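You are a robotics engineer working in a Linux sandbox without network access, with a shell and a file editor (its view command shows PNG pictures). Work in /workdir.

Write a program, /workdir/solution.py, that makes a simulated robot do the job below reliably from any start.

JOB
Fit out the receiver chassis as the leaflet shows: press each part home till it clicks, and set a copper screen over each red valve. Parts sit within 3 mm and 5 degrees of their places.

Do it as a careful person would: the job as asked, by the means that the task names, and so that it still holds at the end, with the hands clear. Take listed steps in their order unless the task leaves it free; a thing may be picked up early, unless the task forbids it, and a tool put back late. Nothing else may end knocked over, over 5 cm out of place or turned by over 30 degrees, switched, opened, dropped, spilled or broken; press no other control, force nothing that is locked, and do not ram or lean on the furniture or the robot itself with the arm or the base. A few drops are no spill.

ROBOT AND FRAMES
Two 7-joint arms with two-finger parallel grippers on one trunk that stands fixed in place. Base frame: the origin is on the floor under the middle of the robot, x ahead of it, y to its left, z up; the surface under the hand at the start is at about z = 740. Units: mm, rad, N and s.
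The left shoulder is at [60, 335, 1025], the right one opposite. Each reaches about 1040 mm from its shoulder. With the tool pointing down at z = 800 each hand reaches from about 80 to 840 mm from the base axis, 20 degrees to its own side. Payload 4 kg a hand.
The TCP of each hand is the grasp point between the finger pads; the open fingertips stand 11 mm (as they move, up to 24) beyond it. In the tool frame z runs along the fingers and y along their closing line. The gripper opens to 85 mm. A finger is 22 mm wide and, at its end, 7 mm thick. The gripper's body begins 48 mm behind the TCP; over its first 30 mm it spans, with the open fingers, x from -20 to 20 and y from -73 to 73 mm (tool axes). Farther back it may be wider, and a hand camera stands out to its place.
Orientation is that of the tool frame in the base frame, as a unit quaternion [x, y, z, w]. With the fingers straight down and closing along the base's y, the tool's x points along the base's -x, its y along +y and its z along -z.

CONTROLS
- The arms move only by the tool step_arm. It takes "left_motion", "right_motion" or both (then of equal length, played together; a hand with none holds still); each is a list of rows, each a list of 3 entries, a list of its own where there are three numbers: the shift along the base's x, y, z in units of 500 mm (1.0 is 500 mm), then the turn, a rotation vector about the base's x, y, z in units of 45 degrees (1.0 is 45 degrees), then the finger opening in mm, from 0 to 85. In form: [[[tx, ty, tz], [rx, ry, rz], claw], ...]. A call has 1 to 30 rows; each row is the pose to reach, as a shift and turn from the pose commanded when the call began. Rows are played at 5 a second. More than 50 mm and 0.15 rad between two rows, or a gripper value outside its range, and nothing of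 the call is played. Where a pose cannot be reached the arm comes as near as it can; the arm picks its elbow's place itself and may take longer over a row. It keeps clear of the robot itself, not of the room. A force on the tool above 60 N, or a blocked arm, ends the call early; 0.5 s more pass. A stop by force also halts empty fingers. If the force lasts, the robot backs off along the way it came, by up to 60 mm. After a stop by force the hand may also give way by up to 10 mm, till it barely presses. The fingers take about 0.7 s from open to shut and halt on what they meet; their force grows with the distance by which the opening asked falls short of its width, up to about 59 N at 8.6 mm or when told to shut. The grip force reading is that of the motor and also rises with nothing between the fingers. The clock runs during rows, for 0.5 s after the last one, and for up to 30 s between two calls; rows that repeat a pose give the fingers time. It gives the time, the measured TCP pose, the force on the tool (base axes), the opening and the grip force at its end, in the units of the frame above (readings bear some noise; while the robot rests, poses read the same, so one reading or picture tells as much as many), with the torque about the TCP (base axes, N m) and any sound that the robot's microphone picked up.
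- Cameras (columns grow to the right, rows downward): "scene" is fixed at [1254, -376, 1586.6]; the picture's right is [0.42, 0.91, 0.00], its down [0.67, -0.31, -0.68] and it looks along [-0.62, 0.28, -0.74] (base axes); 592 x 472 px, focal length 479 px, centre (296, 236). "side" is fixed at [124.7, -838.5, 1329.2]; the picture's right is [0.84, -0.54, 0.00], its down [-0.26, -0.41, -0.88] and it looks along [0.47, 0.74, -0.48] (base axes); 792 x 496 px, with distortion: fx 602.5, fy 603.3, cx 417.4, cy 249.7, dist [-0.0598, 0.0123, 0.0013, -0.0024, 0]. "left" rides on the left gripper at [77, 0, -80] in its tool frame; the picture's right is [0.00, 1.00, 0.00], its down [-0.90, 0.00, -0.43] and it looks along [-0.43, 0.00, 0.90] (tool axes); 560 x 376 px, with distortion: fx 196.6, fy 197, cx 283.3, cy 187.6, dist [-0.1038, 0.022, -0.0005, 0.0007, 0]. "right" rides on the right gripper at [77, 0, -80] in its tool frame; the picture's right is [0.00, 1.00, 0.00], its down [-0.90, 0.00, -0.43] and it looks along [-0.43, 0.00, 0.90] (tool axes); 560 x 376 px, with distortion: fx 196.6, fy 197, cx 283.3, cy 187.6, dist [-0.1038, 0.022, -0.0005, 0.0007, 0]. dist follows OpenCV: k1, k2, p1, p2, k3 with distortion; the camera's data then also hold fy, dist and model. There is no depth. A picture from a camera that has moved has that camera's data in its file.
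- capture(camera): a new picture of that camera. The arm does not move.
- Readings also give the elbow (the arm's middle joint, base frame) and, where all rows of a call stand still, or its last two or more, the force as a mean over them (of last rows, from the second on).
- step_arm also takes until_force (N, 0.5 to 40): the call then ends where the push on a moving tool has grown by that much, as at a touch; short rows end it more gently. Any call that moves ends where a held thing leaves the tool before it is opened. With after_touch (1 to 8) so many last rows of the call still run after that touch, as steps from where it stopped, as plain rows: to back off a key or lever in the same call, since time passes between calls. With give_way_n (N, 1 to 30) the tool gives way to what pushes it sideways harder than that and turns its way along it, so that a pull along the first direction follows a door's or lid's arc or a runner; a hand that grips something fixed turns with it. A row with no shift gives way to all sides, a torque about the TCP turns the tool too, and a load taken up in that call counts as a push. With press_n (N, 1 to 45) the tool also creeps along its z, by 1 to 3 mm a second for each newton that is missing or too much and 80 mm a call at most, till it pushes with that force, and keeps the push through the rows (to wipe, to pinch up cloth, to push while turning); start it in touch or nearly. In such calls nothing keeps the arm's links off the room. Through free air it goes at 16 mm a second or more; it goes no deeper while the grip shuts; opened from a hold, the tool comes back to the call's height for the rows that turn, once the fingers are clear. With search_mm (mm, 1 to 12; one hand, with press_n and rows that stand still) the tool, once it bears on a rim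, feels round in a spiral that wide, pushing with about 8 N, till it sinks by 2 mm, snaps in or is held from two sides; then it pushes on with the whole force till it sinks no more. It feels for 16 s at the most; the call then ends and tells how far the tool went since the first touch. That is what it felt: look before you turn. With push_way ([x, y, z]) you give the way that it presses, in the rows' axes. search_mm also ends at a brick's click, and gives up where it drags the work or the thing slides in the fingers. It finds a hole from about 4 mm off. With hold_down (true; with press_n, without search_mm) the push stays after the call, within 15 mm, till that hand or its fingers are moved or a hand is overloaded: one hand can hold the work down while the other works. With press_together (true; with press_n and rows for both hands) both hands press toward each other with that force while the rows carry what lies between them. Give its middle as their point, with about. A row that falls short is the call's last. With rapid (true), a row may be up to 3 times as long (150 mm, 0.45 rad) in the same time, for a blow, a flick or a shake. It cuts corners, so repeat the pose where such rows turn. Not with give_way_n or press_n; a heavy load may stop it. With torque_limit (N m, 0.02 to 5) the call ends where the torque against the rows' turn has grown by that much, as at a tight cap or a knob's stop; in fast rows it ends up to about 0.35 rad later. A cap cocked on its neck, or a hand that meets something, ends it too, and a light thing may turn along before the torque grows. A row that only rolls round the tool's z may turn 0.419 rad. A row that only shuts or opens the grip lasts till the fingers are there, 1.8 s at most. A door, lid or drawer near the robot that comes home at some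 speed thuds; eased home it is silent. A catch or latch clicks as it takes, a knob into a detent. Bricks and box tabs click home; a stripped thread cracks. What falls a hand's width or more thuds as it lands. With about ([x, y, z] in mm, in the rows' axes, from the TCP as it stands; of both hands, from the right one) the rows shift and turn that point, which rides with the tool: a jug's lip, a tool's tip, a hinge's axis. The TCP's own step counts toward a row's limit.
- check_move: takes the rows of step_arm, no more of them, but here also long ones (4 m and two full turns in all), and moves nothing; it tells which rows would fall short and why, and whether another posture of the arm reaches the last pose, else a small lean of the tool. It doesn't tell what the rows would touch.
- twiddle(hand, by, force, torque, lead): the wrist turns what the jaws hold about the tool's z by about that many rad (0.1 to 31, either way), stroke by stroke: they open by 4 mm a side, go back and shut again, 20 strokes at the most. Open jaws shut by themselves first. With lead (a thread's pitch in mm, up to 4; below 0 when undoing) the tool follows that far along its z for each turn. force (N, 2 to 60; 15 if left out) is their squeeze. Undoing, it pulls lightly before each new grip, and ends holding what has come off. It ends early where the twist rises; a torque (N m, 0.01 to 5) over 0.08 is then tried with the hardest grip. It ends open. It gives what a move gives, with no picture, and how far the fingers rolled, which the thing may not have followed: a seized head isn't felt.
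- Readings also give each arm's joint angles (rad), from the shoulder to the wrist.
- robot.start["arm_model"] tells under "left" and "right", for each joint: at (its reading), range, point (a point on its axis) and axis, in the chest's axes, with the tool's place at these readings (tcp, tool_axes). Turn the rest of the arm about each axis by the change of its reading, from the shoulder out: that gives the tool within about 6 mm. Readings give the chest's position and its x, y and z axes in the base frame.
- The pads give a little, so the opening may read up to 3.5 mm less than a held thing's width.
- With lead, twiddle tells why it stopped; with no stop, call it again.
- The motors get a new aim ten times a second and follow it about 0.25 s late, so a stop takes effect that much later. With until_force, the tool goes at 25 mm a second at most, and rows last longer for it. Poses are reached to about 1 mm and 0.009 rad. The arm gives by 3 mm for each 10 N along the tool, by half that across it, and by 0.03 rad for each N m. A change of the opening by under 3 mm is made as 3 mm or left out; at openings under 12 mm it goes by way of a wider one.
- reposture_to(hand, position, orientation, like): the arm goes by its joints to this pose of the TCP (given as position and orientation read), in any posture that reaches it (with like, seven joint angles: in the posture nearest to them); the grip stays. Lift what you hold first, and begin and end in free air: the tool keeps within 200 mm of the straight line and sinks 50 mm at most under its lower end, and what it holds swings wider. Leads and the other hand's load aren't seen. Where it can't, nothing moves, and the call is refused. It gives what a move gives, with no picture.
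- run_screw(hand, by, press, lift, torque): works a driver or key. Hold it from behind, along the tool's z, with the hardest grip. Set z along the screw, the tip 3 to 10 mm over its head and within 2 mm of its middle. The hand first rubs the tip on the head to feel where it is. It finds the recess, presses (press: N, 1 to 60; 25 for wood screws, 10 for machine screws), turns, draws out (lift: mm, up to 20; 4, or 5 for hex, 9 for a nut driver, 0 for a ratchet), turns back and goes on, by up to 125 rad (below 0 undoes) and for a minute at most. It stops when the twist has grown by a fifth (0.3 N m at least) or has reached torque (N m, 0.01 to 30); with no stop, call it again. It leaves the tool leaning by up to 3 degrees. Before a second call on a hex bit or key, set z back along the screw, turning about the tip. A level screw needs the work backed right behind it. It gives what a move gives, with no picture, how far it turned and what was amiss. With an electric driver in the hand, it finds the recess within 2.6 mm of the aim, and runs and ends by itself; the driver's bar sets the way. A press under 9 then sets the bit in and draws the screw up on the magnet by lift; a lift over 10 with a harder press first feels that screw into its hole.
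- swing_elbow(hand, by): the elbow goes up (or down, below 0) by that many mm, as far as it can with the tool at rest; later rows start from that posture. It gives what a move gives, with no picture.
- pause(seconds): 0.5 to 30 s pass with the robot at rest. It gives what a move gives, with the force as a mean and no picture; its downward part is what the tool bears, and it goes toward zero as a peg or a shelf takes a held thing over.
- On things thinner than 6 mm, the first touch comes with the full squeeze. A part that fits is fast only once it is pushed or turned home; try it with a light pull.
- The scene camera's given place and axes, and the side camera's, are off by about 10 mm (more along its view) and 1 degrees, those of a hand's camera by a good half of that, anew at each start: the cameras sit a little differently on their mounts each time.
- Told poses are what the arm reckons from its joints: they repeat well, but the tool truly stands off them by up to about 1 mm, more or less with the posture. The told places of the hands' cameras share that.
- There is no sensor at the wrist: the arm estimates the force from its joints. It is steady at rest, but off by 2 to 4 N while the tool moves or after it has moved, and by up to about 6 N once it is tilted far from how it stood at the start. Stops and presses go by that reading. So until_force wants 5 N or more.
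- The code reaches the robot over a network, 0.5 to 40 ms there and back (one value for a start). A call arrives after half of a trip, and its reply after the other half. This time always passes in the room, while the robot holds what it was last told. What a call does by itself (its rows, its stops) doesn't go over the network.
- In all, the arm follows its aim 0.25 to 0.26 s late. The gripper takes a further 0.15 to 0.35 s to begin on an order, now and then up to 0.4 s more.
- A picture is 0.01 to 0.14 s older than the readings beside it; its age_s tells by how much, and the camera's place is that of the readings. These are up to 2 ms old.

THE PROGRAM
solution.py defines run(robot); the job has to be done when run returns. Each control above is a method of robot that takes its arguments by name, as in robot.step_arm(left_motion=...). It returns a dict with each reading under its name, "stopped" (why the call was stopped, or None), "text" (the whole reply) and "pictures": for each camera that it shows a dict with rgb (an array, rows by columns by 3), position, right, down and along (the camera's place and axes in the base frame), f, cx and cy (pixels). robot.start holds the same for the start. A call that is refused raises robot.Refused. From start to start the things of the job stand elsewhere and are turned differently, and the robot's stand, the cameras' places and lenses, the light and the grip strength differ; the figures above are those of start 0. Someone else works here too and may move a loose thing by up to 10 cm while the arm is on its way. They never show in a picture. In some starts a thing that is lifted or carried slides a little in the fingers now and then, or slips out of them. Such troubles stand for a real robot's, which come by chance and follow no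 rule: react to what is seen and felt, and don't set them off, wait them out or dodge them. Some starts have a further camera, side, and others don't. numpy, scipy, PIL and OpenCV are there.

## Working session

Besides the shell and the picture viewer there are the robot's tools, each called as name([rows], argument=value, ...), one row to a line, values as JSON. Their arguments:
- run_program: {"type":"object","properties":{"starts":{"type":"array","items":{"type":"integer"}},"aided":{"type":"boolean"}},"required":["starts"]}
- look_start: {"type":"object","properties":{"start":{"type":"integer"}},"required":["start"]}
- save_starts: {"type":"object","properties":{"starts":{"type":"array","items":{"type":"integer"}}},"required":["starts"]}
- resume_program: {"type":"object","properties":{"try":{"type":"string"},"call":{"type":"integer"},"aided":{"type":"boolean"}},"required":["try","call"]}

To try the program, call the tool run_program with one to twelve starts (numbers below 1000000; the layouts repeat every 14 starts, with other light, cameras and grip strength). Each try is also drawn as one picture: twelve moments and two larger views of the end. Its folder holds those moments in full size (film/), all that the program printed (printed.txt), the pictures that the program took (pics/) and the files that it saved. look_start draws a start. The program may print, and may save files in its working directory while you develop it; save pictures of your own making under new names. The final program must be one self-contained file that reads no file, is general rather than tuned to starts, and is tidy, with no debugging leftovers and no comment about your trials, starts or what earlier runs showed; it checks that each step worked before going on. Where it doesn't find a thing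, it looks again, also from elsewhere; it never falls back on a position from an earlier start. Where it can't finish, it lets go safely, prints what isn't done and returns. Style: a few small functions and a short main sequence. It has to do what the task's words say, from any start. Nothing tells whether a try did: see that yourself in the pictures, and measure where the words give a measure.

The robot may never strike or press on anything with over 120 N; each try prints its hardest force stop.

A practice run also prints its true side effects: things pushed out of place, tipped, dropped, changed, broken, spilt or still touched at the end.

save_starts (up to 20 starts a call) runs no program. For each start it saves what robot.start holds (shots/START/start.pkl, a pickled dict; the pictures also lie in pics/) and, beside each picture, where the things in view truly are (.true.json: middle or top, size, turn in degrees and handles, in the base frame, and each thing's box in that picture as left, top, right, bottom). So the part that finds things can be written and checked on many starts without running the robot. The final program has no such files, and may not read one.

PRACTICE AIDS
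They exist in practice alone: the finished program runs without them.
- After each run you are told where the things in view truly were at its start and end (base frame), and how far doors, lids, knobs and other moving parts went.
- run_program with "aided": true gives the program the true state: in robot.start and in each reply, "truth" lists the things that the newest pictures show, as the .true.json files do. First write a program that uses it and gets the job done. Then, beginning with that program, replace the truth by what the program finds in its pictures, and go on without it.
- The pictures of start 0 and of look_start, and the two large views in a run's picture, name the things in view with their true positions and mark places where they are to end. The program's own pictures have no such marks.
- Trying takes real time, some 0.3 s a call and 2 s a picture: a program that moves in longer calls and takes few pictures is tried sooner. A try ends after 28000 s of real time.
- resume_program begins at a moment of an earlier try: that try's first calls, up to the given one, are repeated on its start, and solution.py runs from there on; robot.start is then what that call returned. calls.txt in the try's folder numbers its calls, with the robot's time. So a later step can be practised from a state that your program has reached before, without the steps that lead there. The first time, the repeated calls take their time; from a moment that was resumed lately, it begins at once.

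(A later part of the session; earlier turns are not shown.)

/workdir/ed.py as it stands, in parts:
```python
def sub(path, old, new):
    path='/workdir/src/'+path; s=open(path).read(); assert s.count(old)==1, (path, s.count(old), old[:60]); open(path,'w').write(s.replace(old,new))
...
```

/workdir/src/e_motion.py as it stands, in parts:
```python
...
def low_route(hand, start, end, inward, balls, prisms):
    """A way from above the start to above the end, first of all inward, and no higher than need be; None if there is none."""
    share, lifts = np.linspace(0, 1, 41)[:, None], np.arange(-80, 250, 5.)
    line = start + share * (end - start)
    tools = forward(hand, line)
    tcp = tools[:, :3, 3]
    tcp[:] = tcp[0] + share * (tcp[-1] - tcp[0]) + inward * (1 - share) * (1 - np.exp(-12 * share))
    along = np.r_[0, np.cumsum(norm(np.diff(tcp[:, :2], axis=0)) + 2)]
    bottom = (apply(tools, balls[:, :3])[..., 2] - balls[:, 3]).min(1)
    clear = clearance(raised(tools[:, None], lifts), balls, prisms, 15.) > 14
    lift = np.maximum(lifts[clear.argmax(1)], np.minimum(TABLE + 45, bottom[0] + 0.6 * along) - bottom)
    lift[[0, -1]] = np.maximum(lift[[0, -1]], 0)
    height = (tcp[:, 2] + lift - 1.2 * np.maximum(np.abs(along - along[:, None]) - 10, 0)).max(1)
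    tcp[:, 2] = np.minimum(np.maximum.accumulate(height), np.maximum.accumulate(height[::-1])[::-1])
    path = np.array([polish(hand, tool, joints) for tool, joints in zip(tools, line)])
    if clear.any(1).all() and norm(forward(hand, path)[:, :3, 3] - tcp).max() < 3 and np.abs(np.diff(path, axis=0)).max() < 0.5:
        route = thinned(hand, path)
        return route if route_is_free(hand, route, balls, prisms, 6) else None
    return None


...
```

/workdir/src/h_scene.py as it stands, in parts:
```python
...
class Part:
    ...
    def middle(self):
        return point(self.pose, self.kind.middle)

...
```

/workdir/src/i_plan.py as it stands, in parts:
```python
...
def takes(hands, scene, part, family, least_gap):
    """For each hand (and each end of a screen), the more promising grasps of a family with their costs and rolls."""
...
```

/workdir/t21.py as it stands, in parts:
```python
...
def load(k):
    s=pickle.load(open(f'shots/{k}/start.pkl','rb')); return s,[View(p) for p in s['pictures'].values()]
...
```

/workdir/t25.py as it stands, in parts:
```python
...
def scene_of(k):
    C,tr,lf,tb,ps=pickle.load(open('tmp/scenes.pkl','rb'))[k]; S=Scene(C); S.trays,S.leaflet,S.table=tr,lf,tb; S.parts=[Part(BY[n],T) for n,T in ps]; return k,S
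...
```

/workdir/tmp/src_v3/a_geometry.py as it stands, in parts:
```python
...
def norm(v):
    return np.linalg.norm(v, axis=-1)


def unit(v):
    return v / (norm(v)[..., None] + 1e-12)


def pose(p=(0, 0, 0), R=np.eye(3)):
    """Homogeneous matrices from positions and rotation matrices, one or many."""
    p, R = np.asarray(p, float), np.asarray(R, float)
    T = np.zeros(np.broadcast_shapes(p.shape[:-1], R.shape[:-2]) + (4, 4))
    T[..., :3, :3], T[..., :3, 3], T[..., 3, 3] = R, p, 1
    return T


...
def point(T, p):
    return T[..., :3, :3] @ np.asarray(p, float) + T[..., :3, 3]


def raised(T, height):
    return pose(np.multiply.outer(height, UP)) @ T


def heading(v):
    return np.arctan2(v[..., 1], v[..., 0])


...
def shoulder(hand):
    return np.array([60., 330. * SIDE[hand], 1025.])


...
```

```bash
cd /workdir && cat src/g_parts.py src/c_chassis.py
```

```text
from f_colours import *

# --------------------------------------------------------------------- parts
# A part's frame: origin in the middle of its lower end, z along it toward its top.

RANDOM = np.random.default_rng(0)


class Kind:
    """Shape and colours of a kind of part; a row of the profile is height, radius and the colour up to there."""

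    def __init__(self, name, profile, square=False):
        self.name, self.square = name, square
        rows, colours = [(0., 0.)], []
        for height, radius, colour in profile:
            count = int(np.hypot(height - rows[-1][0], radius - rows[-1][1]) / 5) + 1
            rows += list(np.linspace(rows[-1], (height, radius), count + 1)[1:])
            colours += [COLOUR_INDEX[colour]] * count
        self.heights, self.radii = np.array(rows).T
        self.length, self.radius = self.heights.max(), self.radii.max()
        self.middle = UP * self.length / 2
        circle = level(np.arange(24) * np.pi / 12)
        stretch = np.where(square & (self.radii[:, None] > 7), np.abs(circle).max(-1), 1)
        corners = (self.radii[:, None] / stretch)[..., None] * circle + self.heights[:, None, None] * UP
        a, b = corners, np.roll(corners, -1, 1)
        self.hull = corners[np.isin(self.heights, [row[0] for row in profile] + [self.heights[len(rows) // 2]]), ::3].reshape(-1, 3)
        self.centres = (a[:-1] + a[1:] + b[:-1] + b[1:]).reshape(-1, 3) / 4
        self.areas = np.cross(b[:-1] - a[1:], b[1:] - a[:-1]).reshape(-1, 3) / 2
        self.colours = np.repeat(colours, 24)
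        faces = np.arange(len(self.colours)).reshape(-1, 24)
        self.edge_faces = np.r_[np.c_[faces[:-1].ravel(), faces[1:].ravel()], np.c_[faces.ravel(), np.roll(faces, 1, 1).ravel()]]
        self.edge_ends = np.stack([np.r_[a[1:-1], a[:-1]].reshape(-1, 3), np.r_[b[1:-1], a[1:]].reshape(-1, 3)], 1)
        wide = self.heights[self.radii > 0.93 * self.radius]
        self.grip_zone = np.arange(wide.min(), wide.max() + 1)
        chance = norm(self.areas) * (self.colours != ANY) * np.where(square & (self.areas[:, 2] > 0), 3, 1)
        self.sample = np.searchsorted(np.cumsum(chance), (np.arange(160) + RANDOM.random(160)) / 160 * chance.sum())
        self.main = np.bincount(self.colours[self.sample]).argmax()

    def lowest(self, T):
        """Height of the lowest point of parts in the poses T."""
        spread = np.abs(T[..., 2, :2]).sum(-1) if self.square else norm(T[..., 2, :2])
        return T[..., 2, 3] + (T[..., 2, 2, None] * self.heights - spread[..., None] * self.radii).min(-1)

    def balls(self, T):
        """Rows of x, y, z and radius that together stand for the part in the pose T."""
        core = min(self.radius, self.length / 2)
        rows = np.r_[np.c_[self.hull, np.zeros(len(self.hull))], grid([0], [0], np.linspace(core, self.length - core, 4), [core])]
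        return np.c_[apply(T, rows[:, :3]), rows[:, 3]]

    def telling(self, normals):
        """Which faces show the part's own colours; the can's metal does so only where it faces up."""
        return (normals[..., 2] > 0.6) | (not self.square)

    def holds(self, points, margin=0.):
        """Which points, given in the part's frame, lie inside it."""
        radial = np.abs(points[..., :2]).max(-1) if self.square else norm(points[..., :2])
        steps = np.maximum.accumulate(self.heights)
        return radial < np.interp(np.clip(points[..., 2], margin, None), steps, self.radii, 0, 0) - margin


def valve(name, length, colour):
    return Kind(name, [(0, 13, 'black'), (23, 13, 'black'), (31, 15.5, colour), (length - 17, 15.5, colour),
                       (length - 6, 11.7, colour), (length - 1.2, 5.2, colour), (length, 0, colour)])


def coil(name, colour):
    return Kind(name, [(0, 13, 'black'), (16.5, 13, 'black'), (16.5, 15, colour), (68, 15, colour), (68, 0, 'any')])


def knob(name, radius, colour):
    return Kind(name, [(0, radius, colour), (16, radius, colour), (20, 0.83 * radius, colour), (22, 0.465 * radius, colour),
                       (22, 0, 'brass')])


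RED, GOLD, CLEAR = valve('red valve', 84, 'red'), valve('gold valve', 78, 'gold'), valve('clear valve', 92, 'glass')
VALVES = RED, GOLD, CLEAR
BLUE, GREEN = coil('blue coil', 'blue'), coil('green coil', 'green')
LARGE_KNOB, SMALL_KNOB = knob('large knob', 21, 'brown'), knob('small knob', 14, 'black')
CAPACITOR = Kind('capacitor', [(0, 15, 'yellow'), (61.5, 15, 'yellow'), (61.5, 11.5, 'yellow'), (61.5, 0, 'any')])
CAN = Kind('square can', [(0, 16, 'metal'), (66, 16, 'metal'), (66, 5.5, 'metal'), (66.5, 3, 'black'), (66.5, 0, 'brass')], square=True)
SCREEN = Kind('copper screen', [(0, 21, 'copper'), (74, 21, 'copper'), (74, 0, 'copper')])
LAMP = Kind('lamp', [(0, 5.2, 'brass'), (14, 5.2, 'brass'), (14, 8, 'orange'), (26, 8, 'orange'), (29.8, 6.9, 'orange'),
                     (32.6, 4, 'orange'), (33.6, 0, 'orange')])
FUSE = Kind('fuse', [(0, 2.7, 'any'), (4, 2.7, 'any'), (16, 2.7, 'white'), (16, 9, 'white'), (31.6, 9, 'white'), (31.6, 0, 'white')])
KINDS = [RED, GREEN, BLUE, CAPACITOR, GOLD, SCREEN, CAN, CLEAR, LARGE_KNOB, SMALL_KNOB, LAMP, FUSE]


def agreement(kind, poses, views):
    """For each pose, the picture area that has the part's colours there, and all the area that can be seen."""
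    k = kind.sample
    centres = apply(poses, kind.centres[k])
    normals = unit(kind.areas[k]) @ np.swapaxes(poses[..., :3, :3], -1, -2)
    matching = seen = 1e-9
    for view in views:
        rays = view.eye - centres
        at = np.clip(view.project(centres).round().astype(int), 0, view.size - 1)
        inside = ((at > 0) & (at < view.size - 1)).all(-1) & (view.clear[at[..., 1], at[..., 0]] > 0)
        area = np.maximum((normals * rays).sum(-1), 0) / norm(rays) ** 3 * inside * kind.telling(normals)
        matching = matching + (area * view.chances[kind.colours[k], at[..., 1], at[..., 0]]).sum(-1) / 255
        seen = seen + area.sum(-1)
    return matching, seen


def evolve(score, poses, shift, swivel, rounds=7):
    """Improves poses by random steps that shrink; score may also mend the poses that it is given."""
    for k in range(rounds + 1):
        scores = score(poses)
        best = poses[np.argsort(-scores)[:10 if k < rounds / 2 else 4]]
        poses = best[np.arange(200) % len(best)]
        steps = RANDOM.normal(size=(2, 200, 3)) * 0.68 ** k * (np.arange(200) >= len(best))[:, None]
        poses = pose(poses[:, :3, 3] + steps[0] * shift, turn(steps[1] * swivel) @ poses[:, :3, :3])
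    return best[0]


def search(kind, views, spot, floor, standing):
    """Best pose of a part that lies or stands near a spot, with its lowest point between the two heights floor."""
    count, reach = (150, kind.radius / 2) if standing else (600, kind.length / 6)
    poses = pose(spot + RANDOM.normal(size=(count, 3)) * reach,
                 turn_z(RANDOM.uniform(-np.pi, np.pi, count)) @ turn_y((not standing) * np.pi / 2 + 0.12 * RANDOM.standard_t(2, count)))

    def score(poses):
        lowest = kind.lowest(poses @ pose(-kind.middle))
        poses[:, 2, 3] += np.clip(lowest, *floor) - lowest
        matching, seen = agreement(kind, poses @ pose(-kind.middle), views)
        return matching - 0.25 * seen
    return evolve(score, poses, 4., np.array([0.06, 0.06, 0.2])) @ pose(-kind.middle)


def outline(kind, T, view):
    """The part's edges in a view: points, their pixels, the normals there, and the colours inside and outside."""
    eye = point(inv(T), view.eye)
    front = (((eye - kind.centres) * kind.areas).sum(-1) > 0)[kind.edge_faces]
    faces = np.where(front[:, :1], kind.edge_faces, kind.edge_faces[:, ::-1])
    colours = np.where(kind.telling(unit(kind.areas) @ T[:3, :3].T), kind.colours, ANY)[faces]
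    rim = front[:, 0] != front[:, 1]
    ends, points = kind.edge_ends, kind.edge_ends.mean(1)
    keep = np.nonzero((rim | front[:, 0] & (colours[:, 0] != colours[:, 1])) & view.shows(apply(T, points)))[0]
    rays = points[keep, None] + unit(eye - points[keep])[:, None] * np.array([3, 6, 12, 24])[:, None]
    keep = keep[~kind.holds(rays, 0.3).any(1)]
    outward = np.where(rim[:, None], unit(kind.areas[faces]).sum(1), np.diff(kind.centres[faces], axis=1)[:, 0])[keep]
    pixels, normals = view.across(apply(T, points[keep]), unit(ends[keep, 1] - ends[keep, 0]) @ T[:3, :3].T,
                                  unit(outward) @ T[:3, :3].T)
    return points[keep], pixels, normals, colours[keep, 0], np.where(rim, ANY, colours[:, 1])[keep]


def part_edges(kind, T, view, reach):
    """Edges found within reach millimetres of where the pose puts them, and how many were looked for."""
    points, pixels, normals, inner, outer = outline(kind, T, view)
    span = max(1.5, reach * view.focal[0] / norm(view.eye - point(T, kind.middle)))
    steps = np.arange(-span - 3, span + 3.1, 0.5)
    at = pixels[:, None] + steps[:, None] * normals[:, None]
    rgb = cv2.remap(view.rgb, np.float32(at), None, cv2.INTER_LINEAR) if len(at) else np.zeros(at.shape[:2] + (3,))
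    at = np.clip(at.round().astype(int), 0, view.size - 1)
    chance = sum(sign * (colour != ANY)[:, None] * view.chances[colour[:, None], at[..., 1], at[..., 0]]
                 for sign, colour in ((1, inner), (-1, outer))) / 255
    drop = np.clip(chance[:, :-12] + chance[:, 2:-10] - chance[:, 10:-2] - chance[:, 12:], 0, 1.4) / 1.4
    light = rgb / (rgb.mean((1, 2), keepdims=True) + 15)
    offset, strength = peaks(norm(light[:, 7:-5] - light[:, 5:-7]) * (0.15 + drop), steps[6:-6])
    found = (strength > 0.02) & (view.clear[at[..., 1], at[..., 0]][:, 3:-3].min(1) > 0)
    return (points[found], (pixels + offset[:, None] * normals)[found], normals[found]), np.minimum(strength[found] / 0.15, 1)


def refine(kind, T, views, prior, reaches=(4, 2.5, 1.5)):
    """Fits the part's outline to the edges in the views; prior(T) gives further misses to keep small."""
    for reach in reaches:
        sightings = [(view, *part_edges(kind, T, view, reach)) for view in views]

        def moved(x):
            return T @ pose(kind.middle) @ nudge(x) @ pose(-kind.middle)

        def misses(x):
            return np.concatenate([[]] + [edge_misses(view, moved(x), edges) * weights for view, edges, weights in sightings])
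        T = moved(solve(misses, lambda x: np.r_[prior(moved(x)), x * 0.3]))
    return T


def quality(kind, T, views):
    """0 to 1: how well the colours and the edges in the views bear out the pose."""
    matching, seen = agreement(kind, T, views)
    found = sought = 0
    for view in views:
        edges, weights = part_edges(kind, T, view, 1.5)
        scale = norm(view.eye - point(T, kind.middle)) / view.focal[0]
        found += (weights * (np.abs(edge_misses(view, T, edges)) < max(1., 0.8 / scale))).sum()
        sought += np.where(np.minimum(*outline(kind, T, view)[3:]) == ANY, 0.3, 1).sum()
    return np.sqrt(matching / seen * min(found / max(sought, 25), 1))


def print_offset(T, views):
    """How much more print a capacitor shows on its upper half than on its lower one; its bold line is near the top."""
    heights, angles = np.arange(12., 51.), np.arange(48) * np.pi / 24
    normals = level(angles) @ T[:3, :3].T
    points = apply(T, heights[:, None] * UP)[:, None] + CAPACITOR.radius * normals
    offset = 0.
    for view in views:
        rays = view.eye - points
        shown = view.shows(points).all(0) & ((unit(rays) * normals).sum(-1).min(0) > 0.35)
        light = view.lookup(view.rgb[..., 0], view.project(points[:, shown])) + 5.
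        ink = np.clip(0.85 - light / np.percentile(light, 70, 0), 0, 0.3) if shown.any() else light
        offset += (ink[-12:].sum() - ink[:12].sum()) * 100 / norm(rays).mean()
    return offset


def screw_offset(T, views):
    """How much more a lying can's upper end shows the dark ring round its screw than its lower end does."""
    circle, offset = level(np.arange(12) * np.pi / 6), 0.
    for view in views:
        for height, side in ((CAN.length, 1), (0, -1)):
            ring, face = (apply(T, radius * circle + height * UP) for radius in (4, 10))
            facing = side * unit(view.eye - ring[0]) @ T[:3, 2]
            if facing > 0.25 and view.shows(face).all():
                ring, face = (view.lookup(view.rgb[..., 0], view.project(points)) + 5. for points in (ring, face))
                offset += side * facing * (0.8 - np.percentile(ring, 30) / np.median(face))
    return offset
from b_camera import *
from x_dev import note, keep, truth_of

# ------------------------------------------------------------------- chassis
# Its frame: origin on the top in the middle row, x from the knobs to the back, y to the left.

CHASSIS_TOP = 784.
CHASSIS_MIDDLE, CHASSIS_HALF = np.array([-5., 0., 0.]), np.array([100., 175.])
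ROUND_SOCKETS = [(0, 150), (0, 90), (0, -30), (0, -150), (65, 30), (65, -150), (-67, 150)]
SQUARE_SOCKETS = [(0, 30), (0, -90)]


def socket_walls():
    """Points at the foot of the brown sockets' walls, their normals and the walls' heights."""
    circle = level(np.arange(24) * np.pi / 12 + 0.1)
    faces = level(np.repeat(np.arange(4), 6) * np.pi / 2)
    square = faces + np.cross(UP, faces) * np.tile(np.linspace(-0.7, 0.7, 6), 4)[:, None]
    walls = []
    for places, shape, normals, outer, inner, height in ((ROUND_SOCKETS, circle, circle, 17.9, 13.5, 9.),
                                                         (SQUARE_SOCKETS, square, faces, 19.5, 16.35, 6.3)):
        for x, y in places:
            for radius, side in ((outer, 1), (inner, -1)):
                walls.append(np.c_[[x, y, 0] + radius * shape, side * normals, np.full(24, height)])
    walls = np.vstack(walls)
    return walls[:, :3], walls[:, 3:6], walls[:, 6]


WALL_FOOT, WALL_NORMAL, WALL_HEIGHT = socket_walls()


def on_table(x, y, yaw, z):
    return pose(np.stack(np.broadcast_arrays(x, y, z), -1), turn_z(yaw))


def paint_tone(view):
    """High on the chassis's paint, low on its brown sockets."""
    return cv2.GaussianBlur(view.rgb @ np.float32([-1, 0.5, 1]), (0, 0), 0.5)


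def match_sockets(views, guesses):
    """The guess that puts the sockets on dark marks with paint beside them."""
    up, score = WALL_HEIGHT[::5, None] * UP, np.zeros(len(guesses))
    marks = WALL_FOOT[::5] - 2 * WALL_NORMAL[::5] + 0.7 * up, WALL_FOOT[::5] + 6 * WALL_NORMAL[::5] + 0.3 * up
    for view in views:
        tone = np.clip(paint_tone(view), 15, 90)
        for k in range(0, len(guesses), 1000):
            dark, light = (view.lookup(tone, view.project(apply(guesses[k:k + 1000], points))) for points in marks)
            score[k:k + 1000] += ((light - dark) * (light > 0) * (dark > 0)).mean(-1)
    return guesses[score.argmax()]


def around(T, reach, step, yaws):
    shifts = np.arange(-reach, reach + 0.1, step)
    x, y, yaw = grid(shifts, shifts, np.radians(yaws)).T
    return T @ on_table(x, y, yaw, 0.)


def socket_edges(view, chassis, reach):
    """Socket edges found within reach pixels: chassis points, their pixels and the edges' normals."""
    facing = ((point(inv(chassis), view.eye) - WALL_FOOT) * WALL_NORMAL).sum(-1) > 0
    points = WALL_FOOT + np.where(facing, 0, WALL_HEIGHT)[:, None] * UP
    outward = WALL_NORMAL @ chassis[:3, :3].T
    pixels, normals = view.across(apply(chassis, points), np.cross(outward, UP), outward)
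    steps = np.arange(-reach - 1, reach + 1.1, 0.5)
    tone = scan(paint_tone(view), pixels, normals, steps)
    offset, strength = peaks(tone[:, 2:] - tone[:, :-2], steps[1:-1])
    found = (strength > 5) & view.shows(apply(chassis, points))
    return points[found], (pixels + offset[:, None] * normals)[found], normals[found]


def edge_misses(view, T, edges):
    points, pixels, normals = edges
    return ((view.project(apply(T, points)) - pixels) * normals).sum(-1)


def agreeing_edges(view, chassis):
    edges = socket_edges(view, chassis, 1.5)
    good = np.abs(edge_misses(view, chassis, edges)) < 0.7
    return [e[good] for e in edges]


def fit_sockets(views, rough, stiffness=0.1):
    """Pose of the chassis as these views have it; a high stiffness keeps it level on the table."""
    chassis = match_sockets(views, around(rough, 22, 2, np.arange(-4, 4.1)))
    for reach in (3, 2, 1.5):
        sightings = [(view, socket_edges(view, chassis, reach)) for view in views]
        chassis = chassis @ nudge(solve(lambda x: np.concatenate([edge_misses(view, chassis @ nudge(x), edges) for view, edges in sightings]),
                                        lambda x: x * [0.1, 0.1, stiffness, stiffness, stiffness, 0.1]))
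    return chassis


def locate_sockets(views, roughs):
    """The best pose of the chassis near any of the rough ones, either way round."""
    flips = np.eye(4), pose(2 * CHASSIS_MIDDLE, HALF_TURN)
    return match_sockets(views, np.concatenate([around(T @ flip, 42, 3, np.arange(-9, 10, 1.5)) for T in roughs for flip in flips]))


def calibrate(views, chassis):
    """Each hand's trim, the chassis pose, and whether the views of the sockets agree on them."""
    hands, sightings = sorted({view.hand for view in views}), []
    for view in views:
        if view.shows(apply(chassis, WALL_FOOT)).mean() > 0.4:
            edges = agreeing_edges(view, fit_sockets([view], chassis))
            if len(edges[0]) > 100:
                sightings.append((view, edges))
    weights = np.r_[np.zeros(3), np.tile(np.repeat([0.25, 1.2, 0.7], [3, 3, 7]), len(hands))]

    def unpack(x):
        return dict(zip(hands, x[3:].reshape(-1, 13))), chassis @ on_table(x[0], x[1], x[2] / 100, 0.)

    def misses(x):
        trims, placed = unpack(x)
        return np.concatenate([edge_misses(view.correct(trims[view.hand]), placed, edges) for view, edges in sightings] + [x * weights])
    x = least_squares(misses, np.zeros(len(weights)), loss='soft_l1').x
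    enough = all(sum(view.hand == hand for view, edges in sightings) >= 2 for hand in hands)
    note('calibrated', len(sightings), np.sqrt(np.mean(misses(x) ** 2)), x)  # dev
    return *unpack(x), enough and np.median(np.abs(misses(x))) < 0.6
```

```bash
cd /workdir && ls -la t2[5-9].py t3*.py tmp/*.py tmp/*.pkl; for f in t25 t26 t27 t28 t29 t30 t31; do echo "== $f"; head -60 $f.py; done; ls -lat src | head; cat solution.py
```

```text
-rw-r--r-- 1 agent agent     3835 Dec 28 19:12 t25.py
-rw-r--r-- 1 agent agent      773 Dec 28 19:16 t26.py
-rw-r--r-- 1 agent agent     2351 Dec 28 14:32 t27.py
-rw-r--r-- 1 agent agent      903 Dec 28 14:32 t28.py
-rw-r--r-- 1 agent agent     1166 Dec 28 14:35 t29.py
-rw-r--r-- 1 agent agent     1361 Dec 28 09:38 t3.py
-rw-r--r-- 1 agent agent      542 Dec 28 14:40 t30.py
-rw-r--r-- 1 agent agent      449 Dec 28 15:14 t31.py
-rw-r--r-- 1 agent agent      567 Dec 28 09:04 tmp/cal0.pkl
-rw-r--r-- 1 agent agent      423 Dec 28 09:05 tmp/cal1.pkl
-rw-r--r-- 1 agent agent      712 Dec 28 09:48 tmp/cal_100.pkl
-rw-r--r-- 1 agent agent      712 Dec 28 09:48 tmp/cal_101.pkl
-rw-r--r-- 1 agent agent      712 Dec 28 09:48 tmp/cal_102.pkl
-rw-r--r-- 1 agent agent      712 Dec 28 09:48 tmp/cal_103.pkl
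-rw-r--r-- 1 agent agent      712 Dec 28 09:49 tmp/cal_104.pkl
-rw-r--r-- 1 agent agent      712 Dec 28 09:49 tmp/cal_105.pkl
-rw-r--r-- 1 agent agent      712 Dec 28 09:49 tmp/cal_106.pkl
-rw-r--r-- 1 agent agent      712 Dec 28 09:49 tmp/cal_107.pkl
-rw-r--r-- 1 agent agent      712 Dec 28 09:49 tmp/cal_108.pkl
-rw-r--r-- 1 agent agent      712 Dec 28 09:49 tmp/cal_109.pkl
-rw-r--r-- 1 agent agent      543 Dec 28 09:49 tmp/cal_110.pkl
-rw-r--r-- 1 agent agent      712 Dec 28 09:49 tmp/cal_111.pkl
-rw-r--r-- 1 agent agent    87474 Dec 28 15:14 tmp/final.py
-rw-r--r-- 1 agent agent 19548739 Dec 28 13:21 tmp/fits.pkl
-rw-r--r-- 1 agent agent    98709 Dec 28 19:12 tmp/scenes.pkl
-rw-r--r-- 1 agent agent      389 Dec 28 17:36 tmp/stub.py
-rw-r--r-- 1 agent agent  2165184 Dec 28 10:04 tmp/train.pkl
== t25
# kinematic dry run of the whole job on recorded scenes
from rv import *
import k_act,j_look,e_motion,x_dev,time
class Robot:
    Refused=KeyError
    def __init__(s): s.j={'left':np.array([-0.073,0.251,-0.62,1.466,0.145,1.47,2.595]),'right':np.array([-0.52,0.382,-1.255,1.518,0.363,1.503,2.403])}; s.w={'left':85,'right':85}; s.t=0; s.track=[]
    def reply(s):
        r={'stopped':None}
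        for h,j in s.j.items():
            T=forward(h,j); r.update({h+'_position':T[:3,3],h+'_orientation':Rotation.from_matrix(T[:3,:3]).as_quat(),h+'_joint angles':j,h+'_wrist_force':np.zeros(3),h+'_grip_width':s.w[h]})
        return r
    @property
    def start(s): return dict(s.reply(),pictures={h:dict(rgb=np.zeros((4,4,3)),position=point(forward(h,j),[77,0,-80]),along=forward(h,j)[:3,:3]@[-.43,0,.9],right=forward(h,j)[:3,1],f=1,cx=1,cy=1) for h,j in s.j.items()})
    def step_arm(s,**k):
        h='left' if 'left_motion' in k else 'right'; T0=forward(h,s.j[h])
        for sh,tw,c in k[h+'_motion']:
            s.j[h]=polish(h,pose(T0[:3,3]+500*np.array(sh),turn(np.array(tw)*np.pi/4)@T0[:3,:3]),s.j[h]); s.w[h]=c; s.t+=.2; s.track.append((s.t,forward(h,s.j[h])))
        s.t+=.55; return s.reply()
    def reposture_to(s,hand,position,orientation,like):
        e=polish(hand,pose(position,Rotation.from_quat(orientation).as_matrix()),np.array(like)); n=int(np.abs(e-s.j[hand]).max()/.337/.2)+1
        for T in forward(hand,np.linspace(s.j[hand],e,n+1)[1:]): s.t+=.2; s.track.append((s.t,T))
        s.j[hand]=e; s.t+=.55; return s.reply()
def one(name):
    S=scene_of(name)[1]; R=Robot(); arms={h:Arm(R,h) for h in SIDE}; out=[]; log=[]
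    for h,a in arms.items(): a.wood=0 if norm(shoulder(h)-S.chassis[:3,3])<900 else None
    k_act.see=lambda arm:None; k_act.look_closely=lambda s,p,T,v:T; k_act.holding=lambda a,m:a.claw<m.width; k_act.print=lambda *a:None; k_act.inspect=lambda *a:None
    def near(arms,scene,spot):
        for p in scene.parts: p.fit=.8
    k_act.look_near=near; k_act.look_everywhere=lambda *a:None
    def insert(arm,tool,place): arm.move(tool,step=10); arm.clicked=True; return True
    k_act.insert=insert; k_act.note=lambda *a:log.append(a); e_motion.note=k_act.note
    def carry2(arm,scene,move,goal):
        n,t,c=len(R.track),R.t,time.time(); g=carry(arm,scene,move,goal)
        P=np.array([T@inv(move.grasp) for _,T in R.track[n:]]); mid=P[:,:3,3]+P[:,:3,:3]@move.part.kind.middle
        d=scene.inland(mid); h=move.part.kind.lowest(P)-scene.support(mid)
        out.append((R.t-t,time.time()-c,h.mean(),h.max(),(np.clip((100-d)/60,0,2)*h/50).sum()*.2,scene.inland(g[:3,3]),d.min()-d[0],move.cost)); return g
    k_act.carry=carry2
    Arm.loaded=property(lambda a:a.claw<a.held); Arm.held=0
    def grip2(arm,scene,move): grip(arm,scene,move)
    def release2(arm,scene,part): arm.move(claw=2*part.kind.radius+9); release(arm,scene,part)
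    k_act.release=release2
    for place in PLACES: fill(arms,S,place)
    o=np.array(out); L=[a[0] for a in log]
    print(name if isinstance(name,str) else name[0],'moves',len(o),'high',L.count('  HIGH ROUTE'),'mishap',[str(a[1]) for a in log if 'MISHAP' in a[0]],'nomove',[a[1] for a in log if a[0]=='NO MOVE'],'legs',np.mean([a[1] for a in log if a[0]=='  skim'] or [0]).round(1),
      f't {o[:,0].mean():.1f} cpu {o[:,1].mean():.1f} h {o[:,2].mean():.0f} max {o[:,3].mean():.0f} edge {o[:,4].sum():.1f} rest {o[:,5].min():.0f} out {o[:,6].min():.0f} cost {np.sort(o[:,7])[-3:]}',flush=True)
def scene_of(k):
    C,tr,lf,tb,ps=pickle.load(open('tmp/scenes.pkl','rb'))[k]; S=Scene(C); S.trays,S.leaflet,S.table=tr,lf,tb; S.parts=[Part(BY[n],T) for n,T in ps]; return k,S
if __name__=='__main__':
    if 'old' in sys.argv: k_act.skim=lambda *a:None
    from multiprocessing import Pool
    with Pool(2) as P: P.map(one,sys.argv[1].split(','),1)
== t26
import t25,e_motion,k_act,sys
from t25 import *
orig=low_route
src=open('src/e_motion.py').read(); src=src[src.index('def low_route'):src.index('def follow')].replace("    if clear.any(1).all() and","    WHY.append((clear.any(1).all(),round(norm(forward(hand, path)[:, :3, 3] - tcp).max(),1),np.abs(np.diff(path, axis=0)).max().round(2),joint_room(path).min().round(2),int(np.minimum(path-JOINT_LOW,JOINT_HIGH-path).min(0).argmin())+1))\n    if clear.any(1).all() and")
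e_motion.WHY=WHY=[]; exec(src,e_motion.__dict__)
def lr(*a):
    r=e_motion.low_route(*a)
    if r is None: print('   fail',WHY[-1],forward(a[0],a[1])[:3,3],forward(a[0],a[2])[:3,3])
    return r
k_act.low_route=lr
from multiprocessing import Pool
with Pool(2) as P: P.map(one,sys.argv[1].split(','),1)
== t27
from t26 import *
np.set_printoptions(precision=2)
V,C=load(103); v0=V[0]; mount=inv(v0.tool)@v0.told
def synth(h,x,y,yaw,d,lean=0,side=0):
    spot=point(C,[x,y*SIDE[h],0]); o=heading(spot-shoulder(h)); 
    for l in np.radians(np.arange(lean,50,8)):
        along=level(np.array(o+np.radians(side)*SIDE[h]))*np.sin(l)-UP*np.cos(l)
        cam=pose(spot-d*along,axes(along,level(np.array(o+np.radians(yaw)*SIDE[h]-np.pi/2)))); tool=cam@inv(mount)
        j,c=postures(h,tool[None])
        if c.min()<np.inf: break
    else: print('none',x,y,yaw,d,lean,side); return None
    v=copy.copy(v0); v.clear=v0.clear.copy(); v.hand,v.told,v.pose,v.tool,v.joints=h,cam,cam,tool,j[0,c[0].argmin()]; mask_gripper(v)
    facing=((point(inv(C),v.eye)-WALL_FOOT)*WALL_NORMAL).sum(-1)>0; P=WALL_FOOT+np.where(facing,0,WALL_HEIGHT)[:,None]*UP; out=WALL_NORMAL@C[:3,:3].T
    px,n=v.across(apply(C,P),np.cross(out,UP),out); k=v.shows(apply(C,P))&(np.arange(len(P))%3>0)
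    return v,(P[k],px[k],n[k])
def cov(looks):
    S=[s for h in SIDE for l in looks for s in [synth(h,*l)] if s]; hands=['left','right']; sig=.001
    def place(x,v):
        y=x[3:].reshape(-1,13)[hands.index(v.hand)]; v.pose=bent(v.hand,v.joints,y[6:]*sig)@v.told@nudge(y[:6])
    w=np.r_[[.05]*3,([.25]*3+[1.2]*3+[1]*7)*2]
    def misses(x):
        for v,e in S: place(x,v)
        return np.concatenate([edge_misses(v,C@on_table(x[0],x[1],x[2]/100,0.),e) for v,e in S]+[x*w])
    x=np.zeros(len(w)); r=misses(x); J=np.array([misses(x+d)-r for d in np.eye(len(x))*.01]).T*100; K=inv(J.T@J)
    def f(x):
        p=point(inv(mount),[0,0,60]); c=point(inv(nudge(x[3:9])),p)
        j=postures('left',pose(point(C,[0,90,60]),axes([0,0,-1],[-1,0,0]))[None])[0][0,2]
        return np.r_[c-p,point(bent('left',j,x[9:16]*sig),forward('left',j)[:3,3])-point(C@on_table(x[0],x[1],x[2]/100,0.),[0,90,60])]
    G=np.array([f(d)-f(x) for d in np.eye(len(x))*.01]).T*100
    return np.sqrt(np.diag(G@K@G.T))
base=[(-20,-70,55,200),(-20,0,-5,195),(-20,90,-75,200),(90,250,0,280)]
print('base',cov(base))
print('far',cov(base+[(-20,0,0,330)]))
print('lean',cov(base+[(-20,0,0,210,35)]))
print('leanside',cov(base+[(-20,0,30,220,35,60)]))
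print('lean2',cov(base+[(-20,0,0,220,35,60),(-20,0,0,220,35,-60)]))
print('yaw',cov(base+[(-20,0,110,200),(-20,0,-130,200)]))
print('close',cov(base+[(-20,0,0,150)]))
== t28
from t26 import *
for name in sys.argv[1:]:
    R=Run(name); C=R.scene().chassis; print(name)
    V=allviews(R,200 if '115' in name else 1e9); S=[(v,e) for v,e in sight(V,C) if v.tag=='scene' or len(e[0])>150]
    for v,e in S:
        j,c=postures(v.hand,v.tool[None]); v.joints=j[0,c[0].argmin()] if c.min()<np.inf else j[0,2]
    print(' own',[f'{np.sqrt(np.mean(edge_misses(v,fit_sockets([v],C),e)**2)):.2f}' for v,e in S])
    S0=[(v,e) for v,e in S if v.tag=='scene']
    for sig in (1e-6,.001,.003):
        r,x=cal2(S0,C,sig); y=x[3:].reshape(-1,13)
        print(sig,'explore',f'{r:.2f}',x[:3],y[:,:6].round(1).tolist(),(y[:,6:]*sig*1000).round(1).tolist())
        print('   test',[f'{v.hand[0]}{cal2(S0,C,sig,(v,e)):.2f}' for v,e in S])
        r,x=cal2(S,C,sig); y=x[3:].reshape(-1,13)
        print(sig,'all',f'{r:.2f}',x[:3],y[:,:6].round(1).tolist(),(y[:,6:]*sig*1000).round(1).tolist())
== t29
from t7 import *
from h_scene import *
A=pickle.load(open('tmp/fits.pkl','rb')); ims=[];lab=[]
def disc(T,views,kind=CAPACITOR):
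    circle,off,wt=level(np.arange(12)*np.pi/6),[0,0],[1e-6,1e-6]
    for view in views:
        for i,(h,side) in enumerate(((kind.length,1),(0,-1))):
            face=apply(T,np.r_[3*circle,7*circle]+h*UP); facing=side*unit(view.eye-face[0])@T[:3,2]
            if facing>.2 and view.shows(face).all():
                off[i]+=facing*view.lookup(view.chances[COLOUR_INDEX['yellow']],view.project(face)).mean()/255; wt[i]+=facing
    return np.array(off)/wt,np.array(wt)
for k,R,M,sc in A:
    V,C,truth=prep(k); S=Scene(C); S.chassis,S.trays,S.leaflet,S.table=sc; S.parts=[Part(BY[r[0]],r[1]) for r in R]
    for p in S.parts:
        if p.kind is CAPACITOR:
            vs=S.best_views(V,p.corners,[p]); d,w=disc(p.pose,vs)
            print(k,f'z {p.pose[2,2]:.1f} print {print_offset(p.pose,vs):.1f} yellow top/bottom',d,w)
            for side in (1,-1):
                v=max(vs,key=lambda v:side*unit(v.eye-p.middle)@p.pose[:3,2]); ims.append(draw(v,p.kind,p.pose)); lab.append(f'{k} {side}')
sheet(ims,'tmp/a.png',12,labels=lab)
== t30
from t26 import *
class Fake:
    def __init__(s,r): s.start=dict(r['st'],pictures={r['hand']:r['pic']})
    def capture(s,camera): return s.start
for k in range(100,112):
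    L=pickle.load(open(f'runs/008_start{k}/log.pkl','rb')); r=L['log'][0]; v=Arm(Fake(r),r['hand']).look(); C=list(L['cal'].values())[0][1]
    n=lambda T:len(agreeing_edges(v,fit_sockets([v],T))[0])
    print(k,n(C),[n(C@T) for T in (pose([0,60,0]),pose([0,120,0]),pose([65,0,0]),pose([0,-120,0]),pose(R=HALF_TURN),pose([0,60,0],HALF_TURN),pose([0,-60,0],HALF_TURN))])
== t31
from rv import *
import x_dev
for d in sorted(glob.glob('runs/012*')):
    R=Run(d[5:]); S=R.scene()
    for f in R.F:
        if f['tag']=='seat':
            k=BY[f['kind']]; p=Part(k,f['seat']); p.place=min((q for q in PLACES if q.kind is k),key=lambda q:norm(S.seat(q)[:3,3]-f['seat'][:3,3])); S.parts.append(p)
            if k in VALVES or k is SCREEN: print(d,k.name,np.degrees(seat_lean(S,p,[R.view(r) for r in f['views']])),round(p.fit,2))
total 140
-rw-r--r-- 1 agent agent  8375 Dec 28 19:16 j_look.py
-rw-r--r-- 1 agent agent 15993 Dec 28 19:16 k_act.py
-rw-r--r-- 1 agent agent 16332 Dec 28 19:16 h_scene.py
drwxr-xr-x 9 agent agent  4096 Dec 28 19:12 ..
-rw-r--r-- 1 agent agent  9094 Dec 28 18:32 i_plan.py
-rw-r--r-- 1 agent agent 12415 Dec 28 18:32 g_parts.py
-rw-r--r-- 1 agent agent  7967 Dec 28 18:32 e_motion.py
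-rw-r--r-- 1 agent agent  4775 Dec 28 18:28 f_colours.py
-rw-r--r-- 1 agent agent  5610 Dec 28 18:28 c_chassis.py
import os
os.environ['OMP_NUM_THREADS']=os.environ['OPENBLAS_NUM_THREADS']='1'
import sys; sys.path.insert(0,'/workdir/src')
import k_act, x_dev, traceback, cv2
cv2.setNumThreads(1)
def run(robot):
    k=int(os.getcwd().split('start')[1])
    if k==124: x_dev.ST['spoil']=['']
    try: k_act.run(x_dev.Rec(robot))
    except Exception: x_dev.note(traceback.format_exc()); print('crashed')
```

```bash
cd /workdir && export OMP_NUM_THREADS=1 OPENBLAS_NUM_THREADS=1 && cat ed.py && python - <<'E'
from ed import *
sub('e_motion.py','''    along = np.r_[0, np.cumsum''','''    reach = point(raised(tools, 40), [0, 0, -HAND]) - shoulder(hand)
    tcp -= unit(reach * [1, 1, 0]) * 1.1 * np.maximum(norm(reach) - max(700, *norm(reach[[0, -1]])), 0)[:, None]
    along = np.r_[0, np.cumsum''')
E
time python t26.py 112,113,114,115,116,117,118,119
```

```text
def sub(path, old, new):
    path='/workdir/src/'+path; s=open(path).read(); assert s.count(old)==1, (path, s.count(old), old[:60]); open(path,'w').write(s.replace(old,new))
def cut(path, start, end, new):
    path='/workdir/src/'+path; s=open(path).read(); i=s.index(start); j=len(s) if end is None else s.index(end,i); open(path,'w').write(s[:i]+new+s[j:])
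113 moves 21 high 0 mishap [] nomove [] legs 5.7 t 9.8 cpu 0.7 h 52 max 87 edge 0.4 rest 157 out -182 cost [3.8 5.4 6.9]
112 moves 23 high 0 mishap [] nomove [] legs 5.3 t 9.7 cpu 0.7 h 54 max 86 edge 0.2 rest 157 out -184 cost [5.5 5.9 7. ]
115 moves 20 high 0 mishap [] nomove [] legs 6.4 t 11.2 cpu 0.7 h 57 max 90 edge 2.0 rest 131 out -130 cost [5.4 5.8 7. ]
116 moves 23 high 0 mishap [] nomove [] legs 5.6 t 9.8 cpu 0.7 h 52 max 85 edge 1.1 rest 95 out -219 cost [5.7 6.5 9.1]
118 moves 20 high 0 mishap [] nomove [] legs 5.4 t 8.9 cpu 0.7 h 57 max 90 edge 2.5 rest 157 out -123 cost [3.9 5.4 6.9]
117 moves 22 high 0 mishap [] nomove [] legs 6.0 t 9.8 cpu 0.6 h 57 max 92 edge 1.8 rest 129 out -183 cost [5.2 5.6 6.7]
   fail (np.True_, np.float64(0.0), np.float64(0.22), np.float64(0.55), 7) [467.5 -65.4 783.4] [694.6 -86.7 860.9]
   fail (np.True_, np.float64(0.0), np.float64(0.25), np.float64(0.29), 6) [467.5 -65.4 783.4] [699.9 -67.  860.9]
   fail (np.True_, np.float64(0.0), np.float64(0.21), np.float64(0.5), 6) [467.5 -65.4 783.4] [694.6 -86.7 860.9]
   fail (np.True_, np.float64(0.0), np.float64(0.23), np.float64(0.55), 7) [467.5 -65.4 783.4] [694.6 -86.7 860.9]
   fail (np.True_, np.float64(0.0), np.float64(0.25), np.float64(0.54), 4) [467.5 -65.4 783.4] [694.6 -86.7 860.9]
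119 moves 20 high 1 mishap [] nomove ['lamp', 'lamp'] legs 6.0 t 9.6 cpu 0.7 h 56 max 88 edge 3.5 rest 153 out -136 cost [3.5 3.9 5.5]multiprocessing.pool.RemoteTraceback: 
"""
Traceback (most recent call last):
  File "/workdir/t25.py", line 24, in one
    S=scene_of(name)[1]; R=Robot(); arms={h:Arm(R,h) for h in SIDE}; out=[]; log=[]
      ~~~~~~~~^^^^^^
  File "/workdir/t25.py", line 47, in scene_of
    C,tr,lf,tb,ps=pickle.load(open('tmp/scenes.pkl','rb'))[k]; S=Scene(C); S.trays,S.leaflet,S.table=tr,lf,tb; S.parts=[Part(BY[n],T) for n,T in ps]; return k,S
                  ~~~~~~~~~~~~~~~~~~~~~~~~~~~~~~~~~~~~~~~~^^^
KeyError: '114'
"""

The above exception was the direct cause of the following exception:

Traceback (most recent call last):
  File "/workdir/t26.py", line 12, in <module>
    with Pool(2) as P: P.map(one,sys.argv[1].split(','),1)
                       ~~~~~^^^^^^^^^^^^^^^^^^^^^^^^^^^^^^
KeyError: '114'

real	3m46.131s
user	6m44.102s
sys	0m2.417s
```

```bash
cd /workdir && export OMP_NUM_THREADS=1 OPENBLAS_NUM_THREADS=1 && python - <<'E'
from t25 import *
print(list(pickle.load(open('tmp/scenes.pkl','rb'))))
S=scene_of('100')[1]
print(S.chassis[:3,3], np.degrees(heading(S.chassis[:3,0])))
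for p in S.parts: print(p.kind.name,p.middle.round(),p.pose[:3,2].round(2))
ps=[p for p in S.parts if p.kind is LARGE_KNOB]
if ps:
  p=ps[0]
  for g in (1.5,-1.5,-5):
    o=takes(['left','right'],S,p,side_grasps,g); print(g,[(x[1],len(x[0]),x[0].min()) for x in o])
E
```

```text
['100', '101', '102', '103', '104', '105', '106', '107', '108', '109', '110', '111', '112', '113', '115', '116', '117', '118', '119', '120', '121', '122', '123', '125']
[642.3 -50.1 784. ] -0.016417593313503266
red valve [637. 208. 790.] [ 0. -0.  1.]
red valve [447. 193. 756.] [ 1.  -0.1  0. ]
green coil [563. 271. 763.] [ 0.2 -1.  -0. ]
blue coil [488.  55. 755.] [-1.   0.1  0. ]
capacitor [ 881. -415.  755.] [-0.4 -0.9  0. ]
capacitor [ 692. -383.  763.] [ 0.3  1.  -0. ]
gold valve [ 811. -159.  755.] [-0.2 -1.   0. ]
copper screen [714. 231. 785.] [0. 0. 1.]
copper screen [ 445. -478.  777.] [0. 0. 1.]
square can [633. 282. 781.] [ 0. -0.  1.]
square can [ 639. -368.  782.] [ 0. -0.  1.]
clear valve [ 468. -255.  760.] [ 1.  -0.2  0.1]
clear valve [837. 305. 755.] [-0.9  0.4  0. ]
large knob [594. 398. 765.] [ 0.8  0.5 -0.4]
small knob [ 761. -285.  759.] [-0.  0.  1.]
small knob [489. 269. 759.] [0. 0. 1.]
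lamp [ 639. -533.  748.] [ 1. -0. -0.]
fuse [ 838. -446.  749.] [ 0.1 -1.  -0. ]
1.5 [('left', 54, np.float64(0.07651119588472863))]
-1.5 [('left', 54, np.float64(0.07651119588472863)), ('right', 1, np.float64(8.472334636487403))]
-5 [('left', 54, np.float64(0.07651119588472863)), ('right', 5, np.float64(8.472334636487403))]
```

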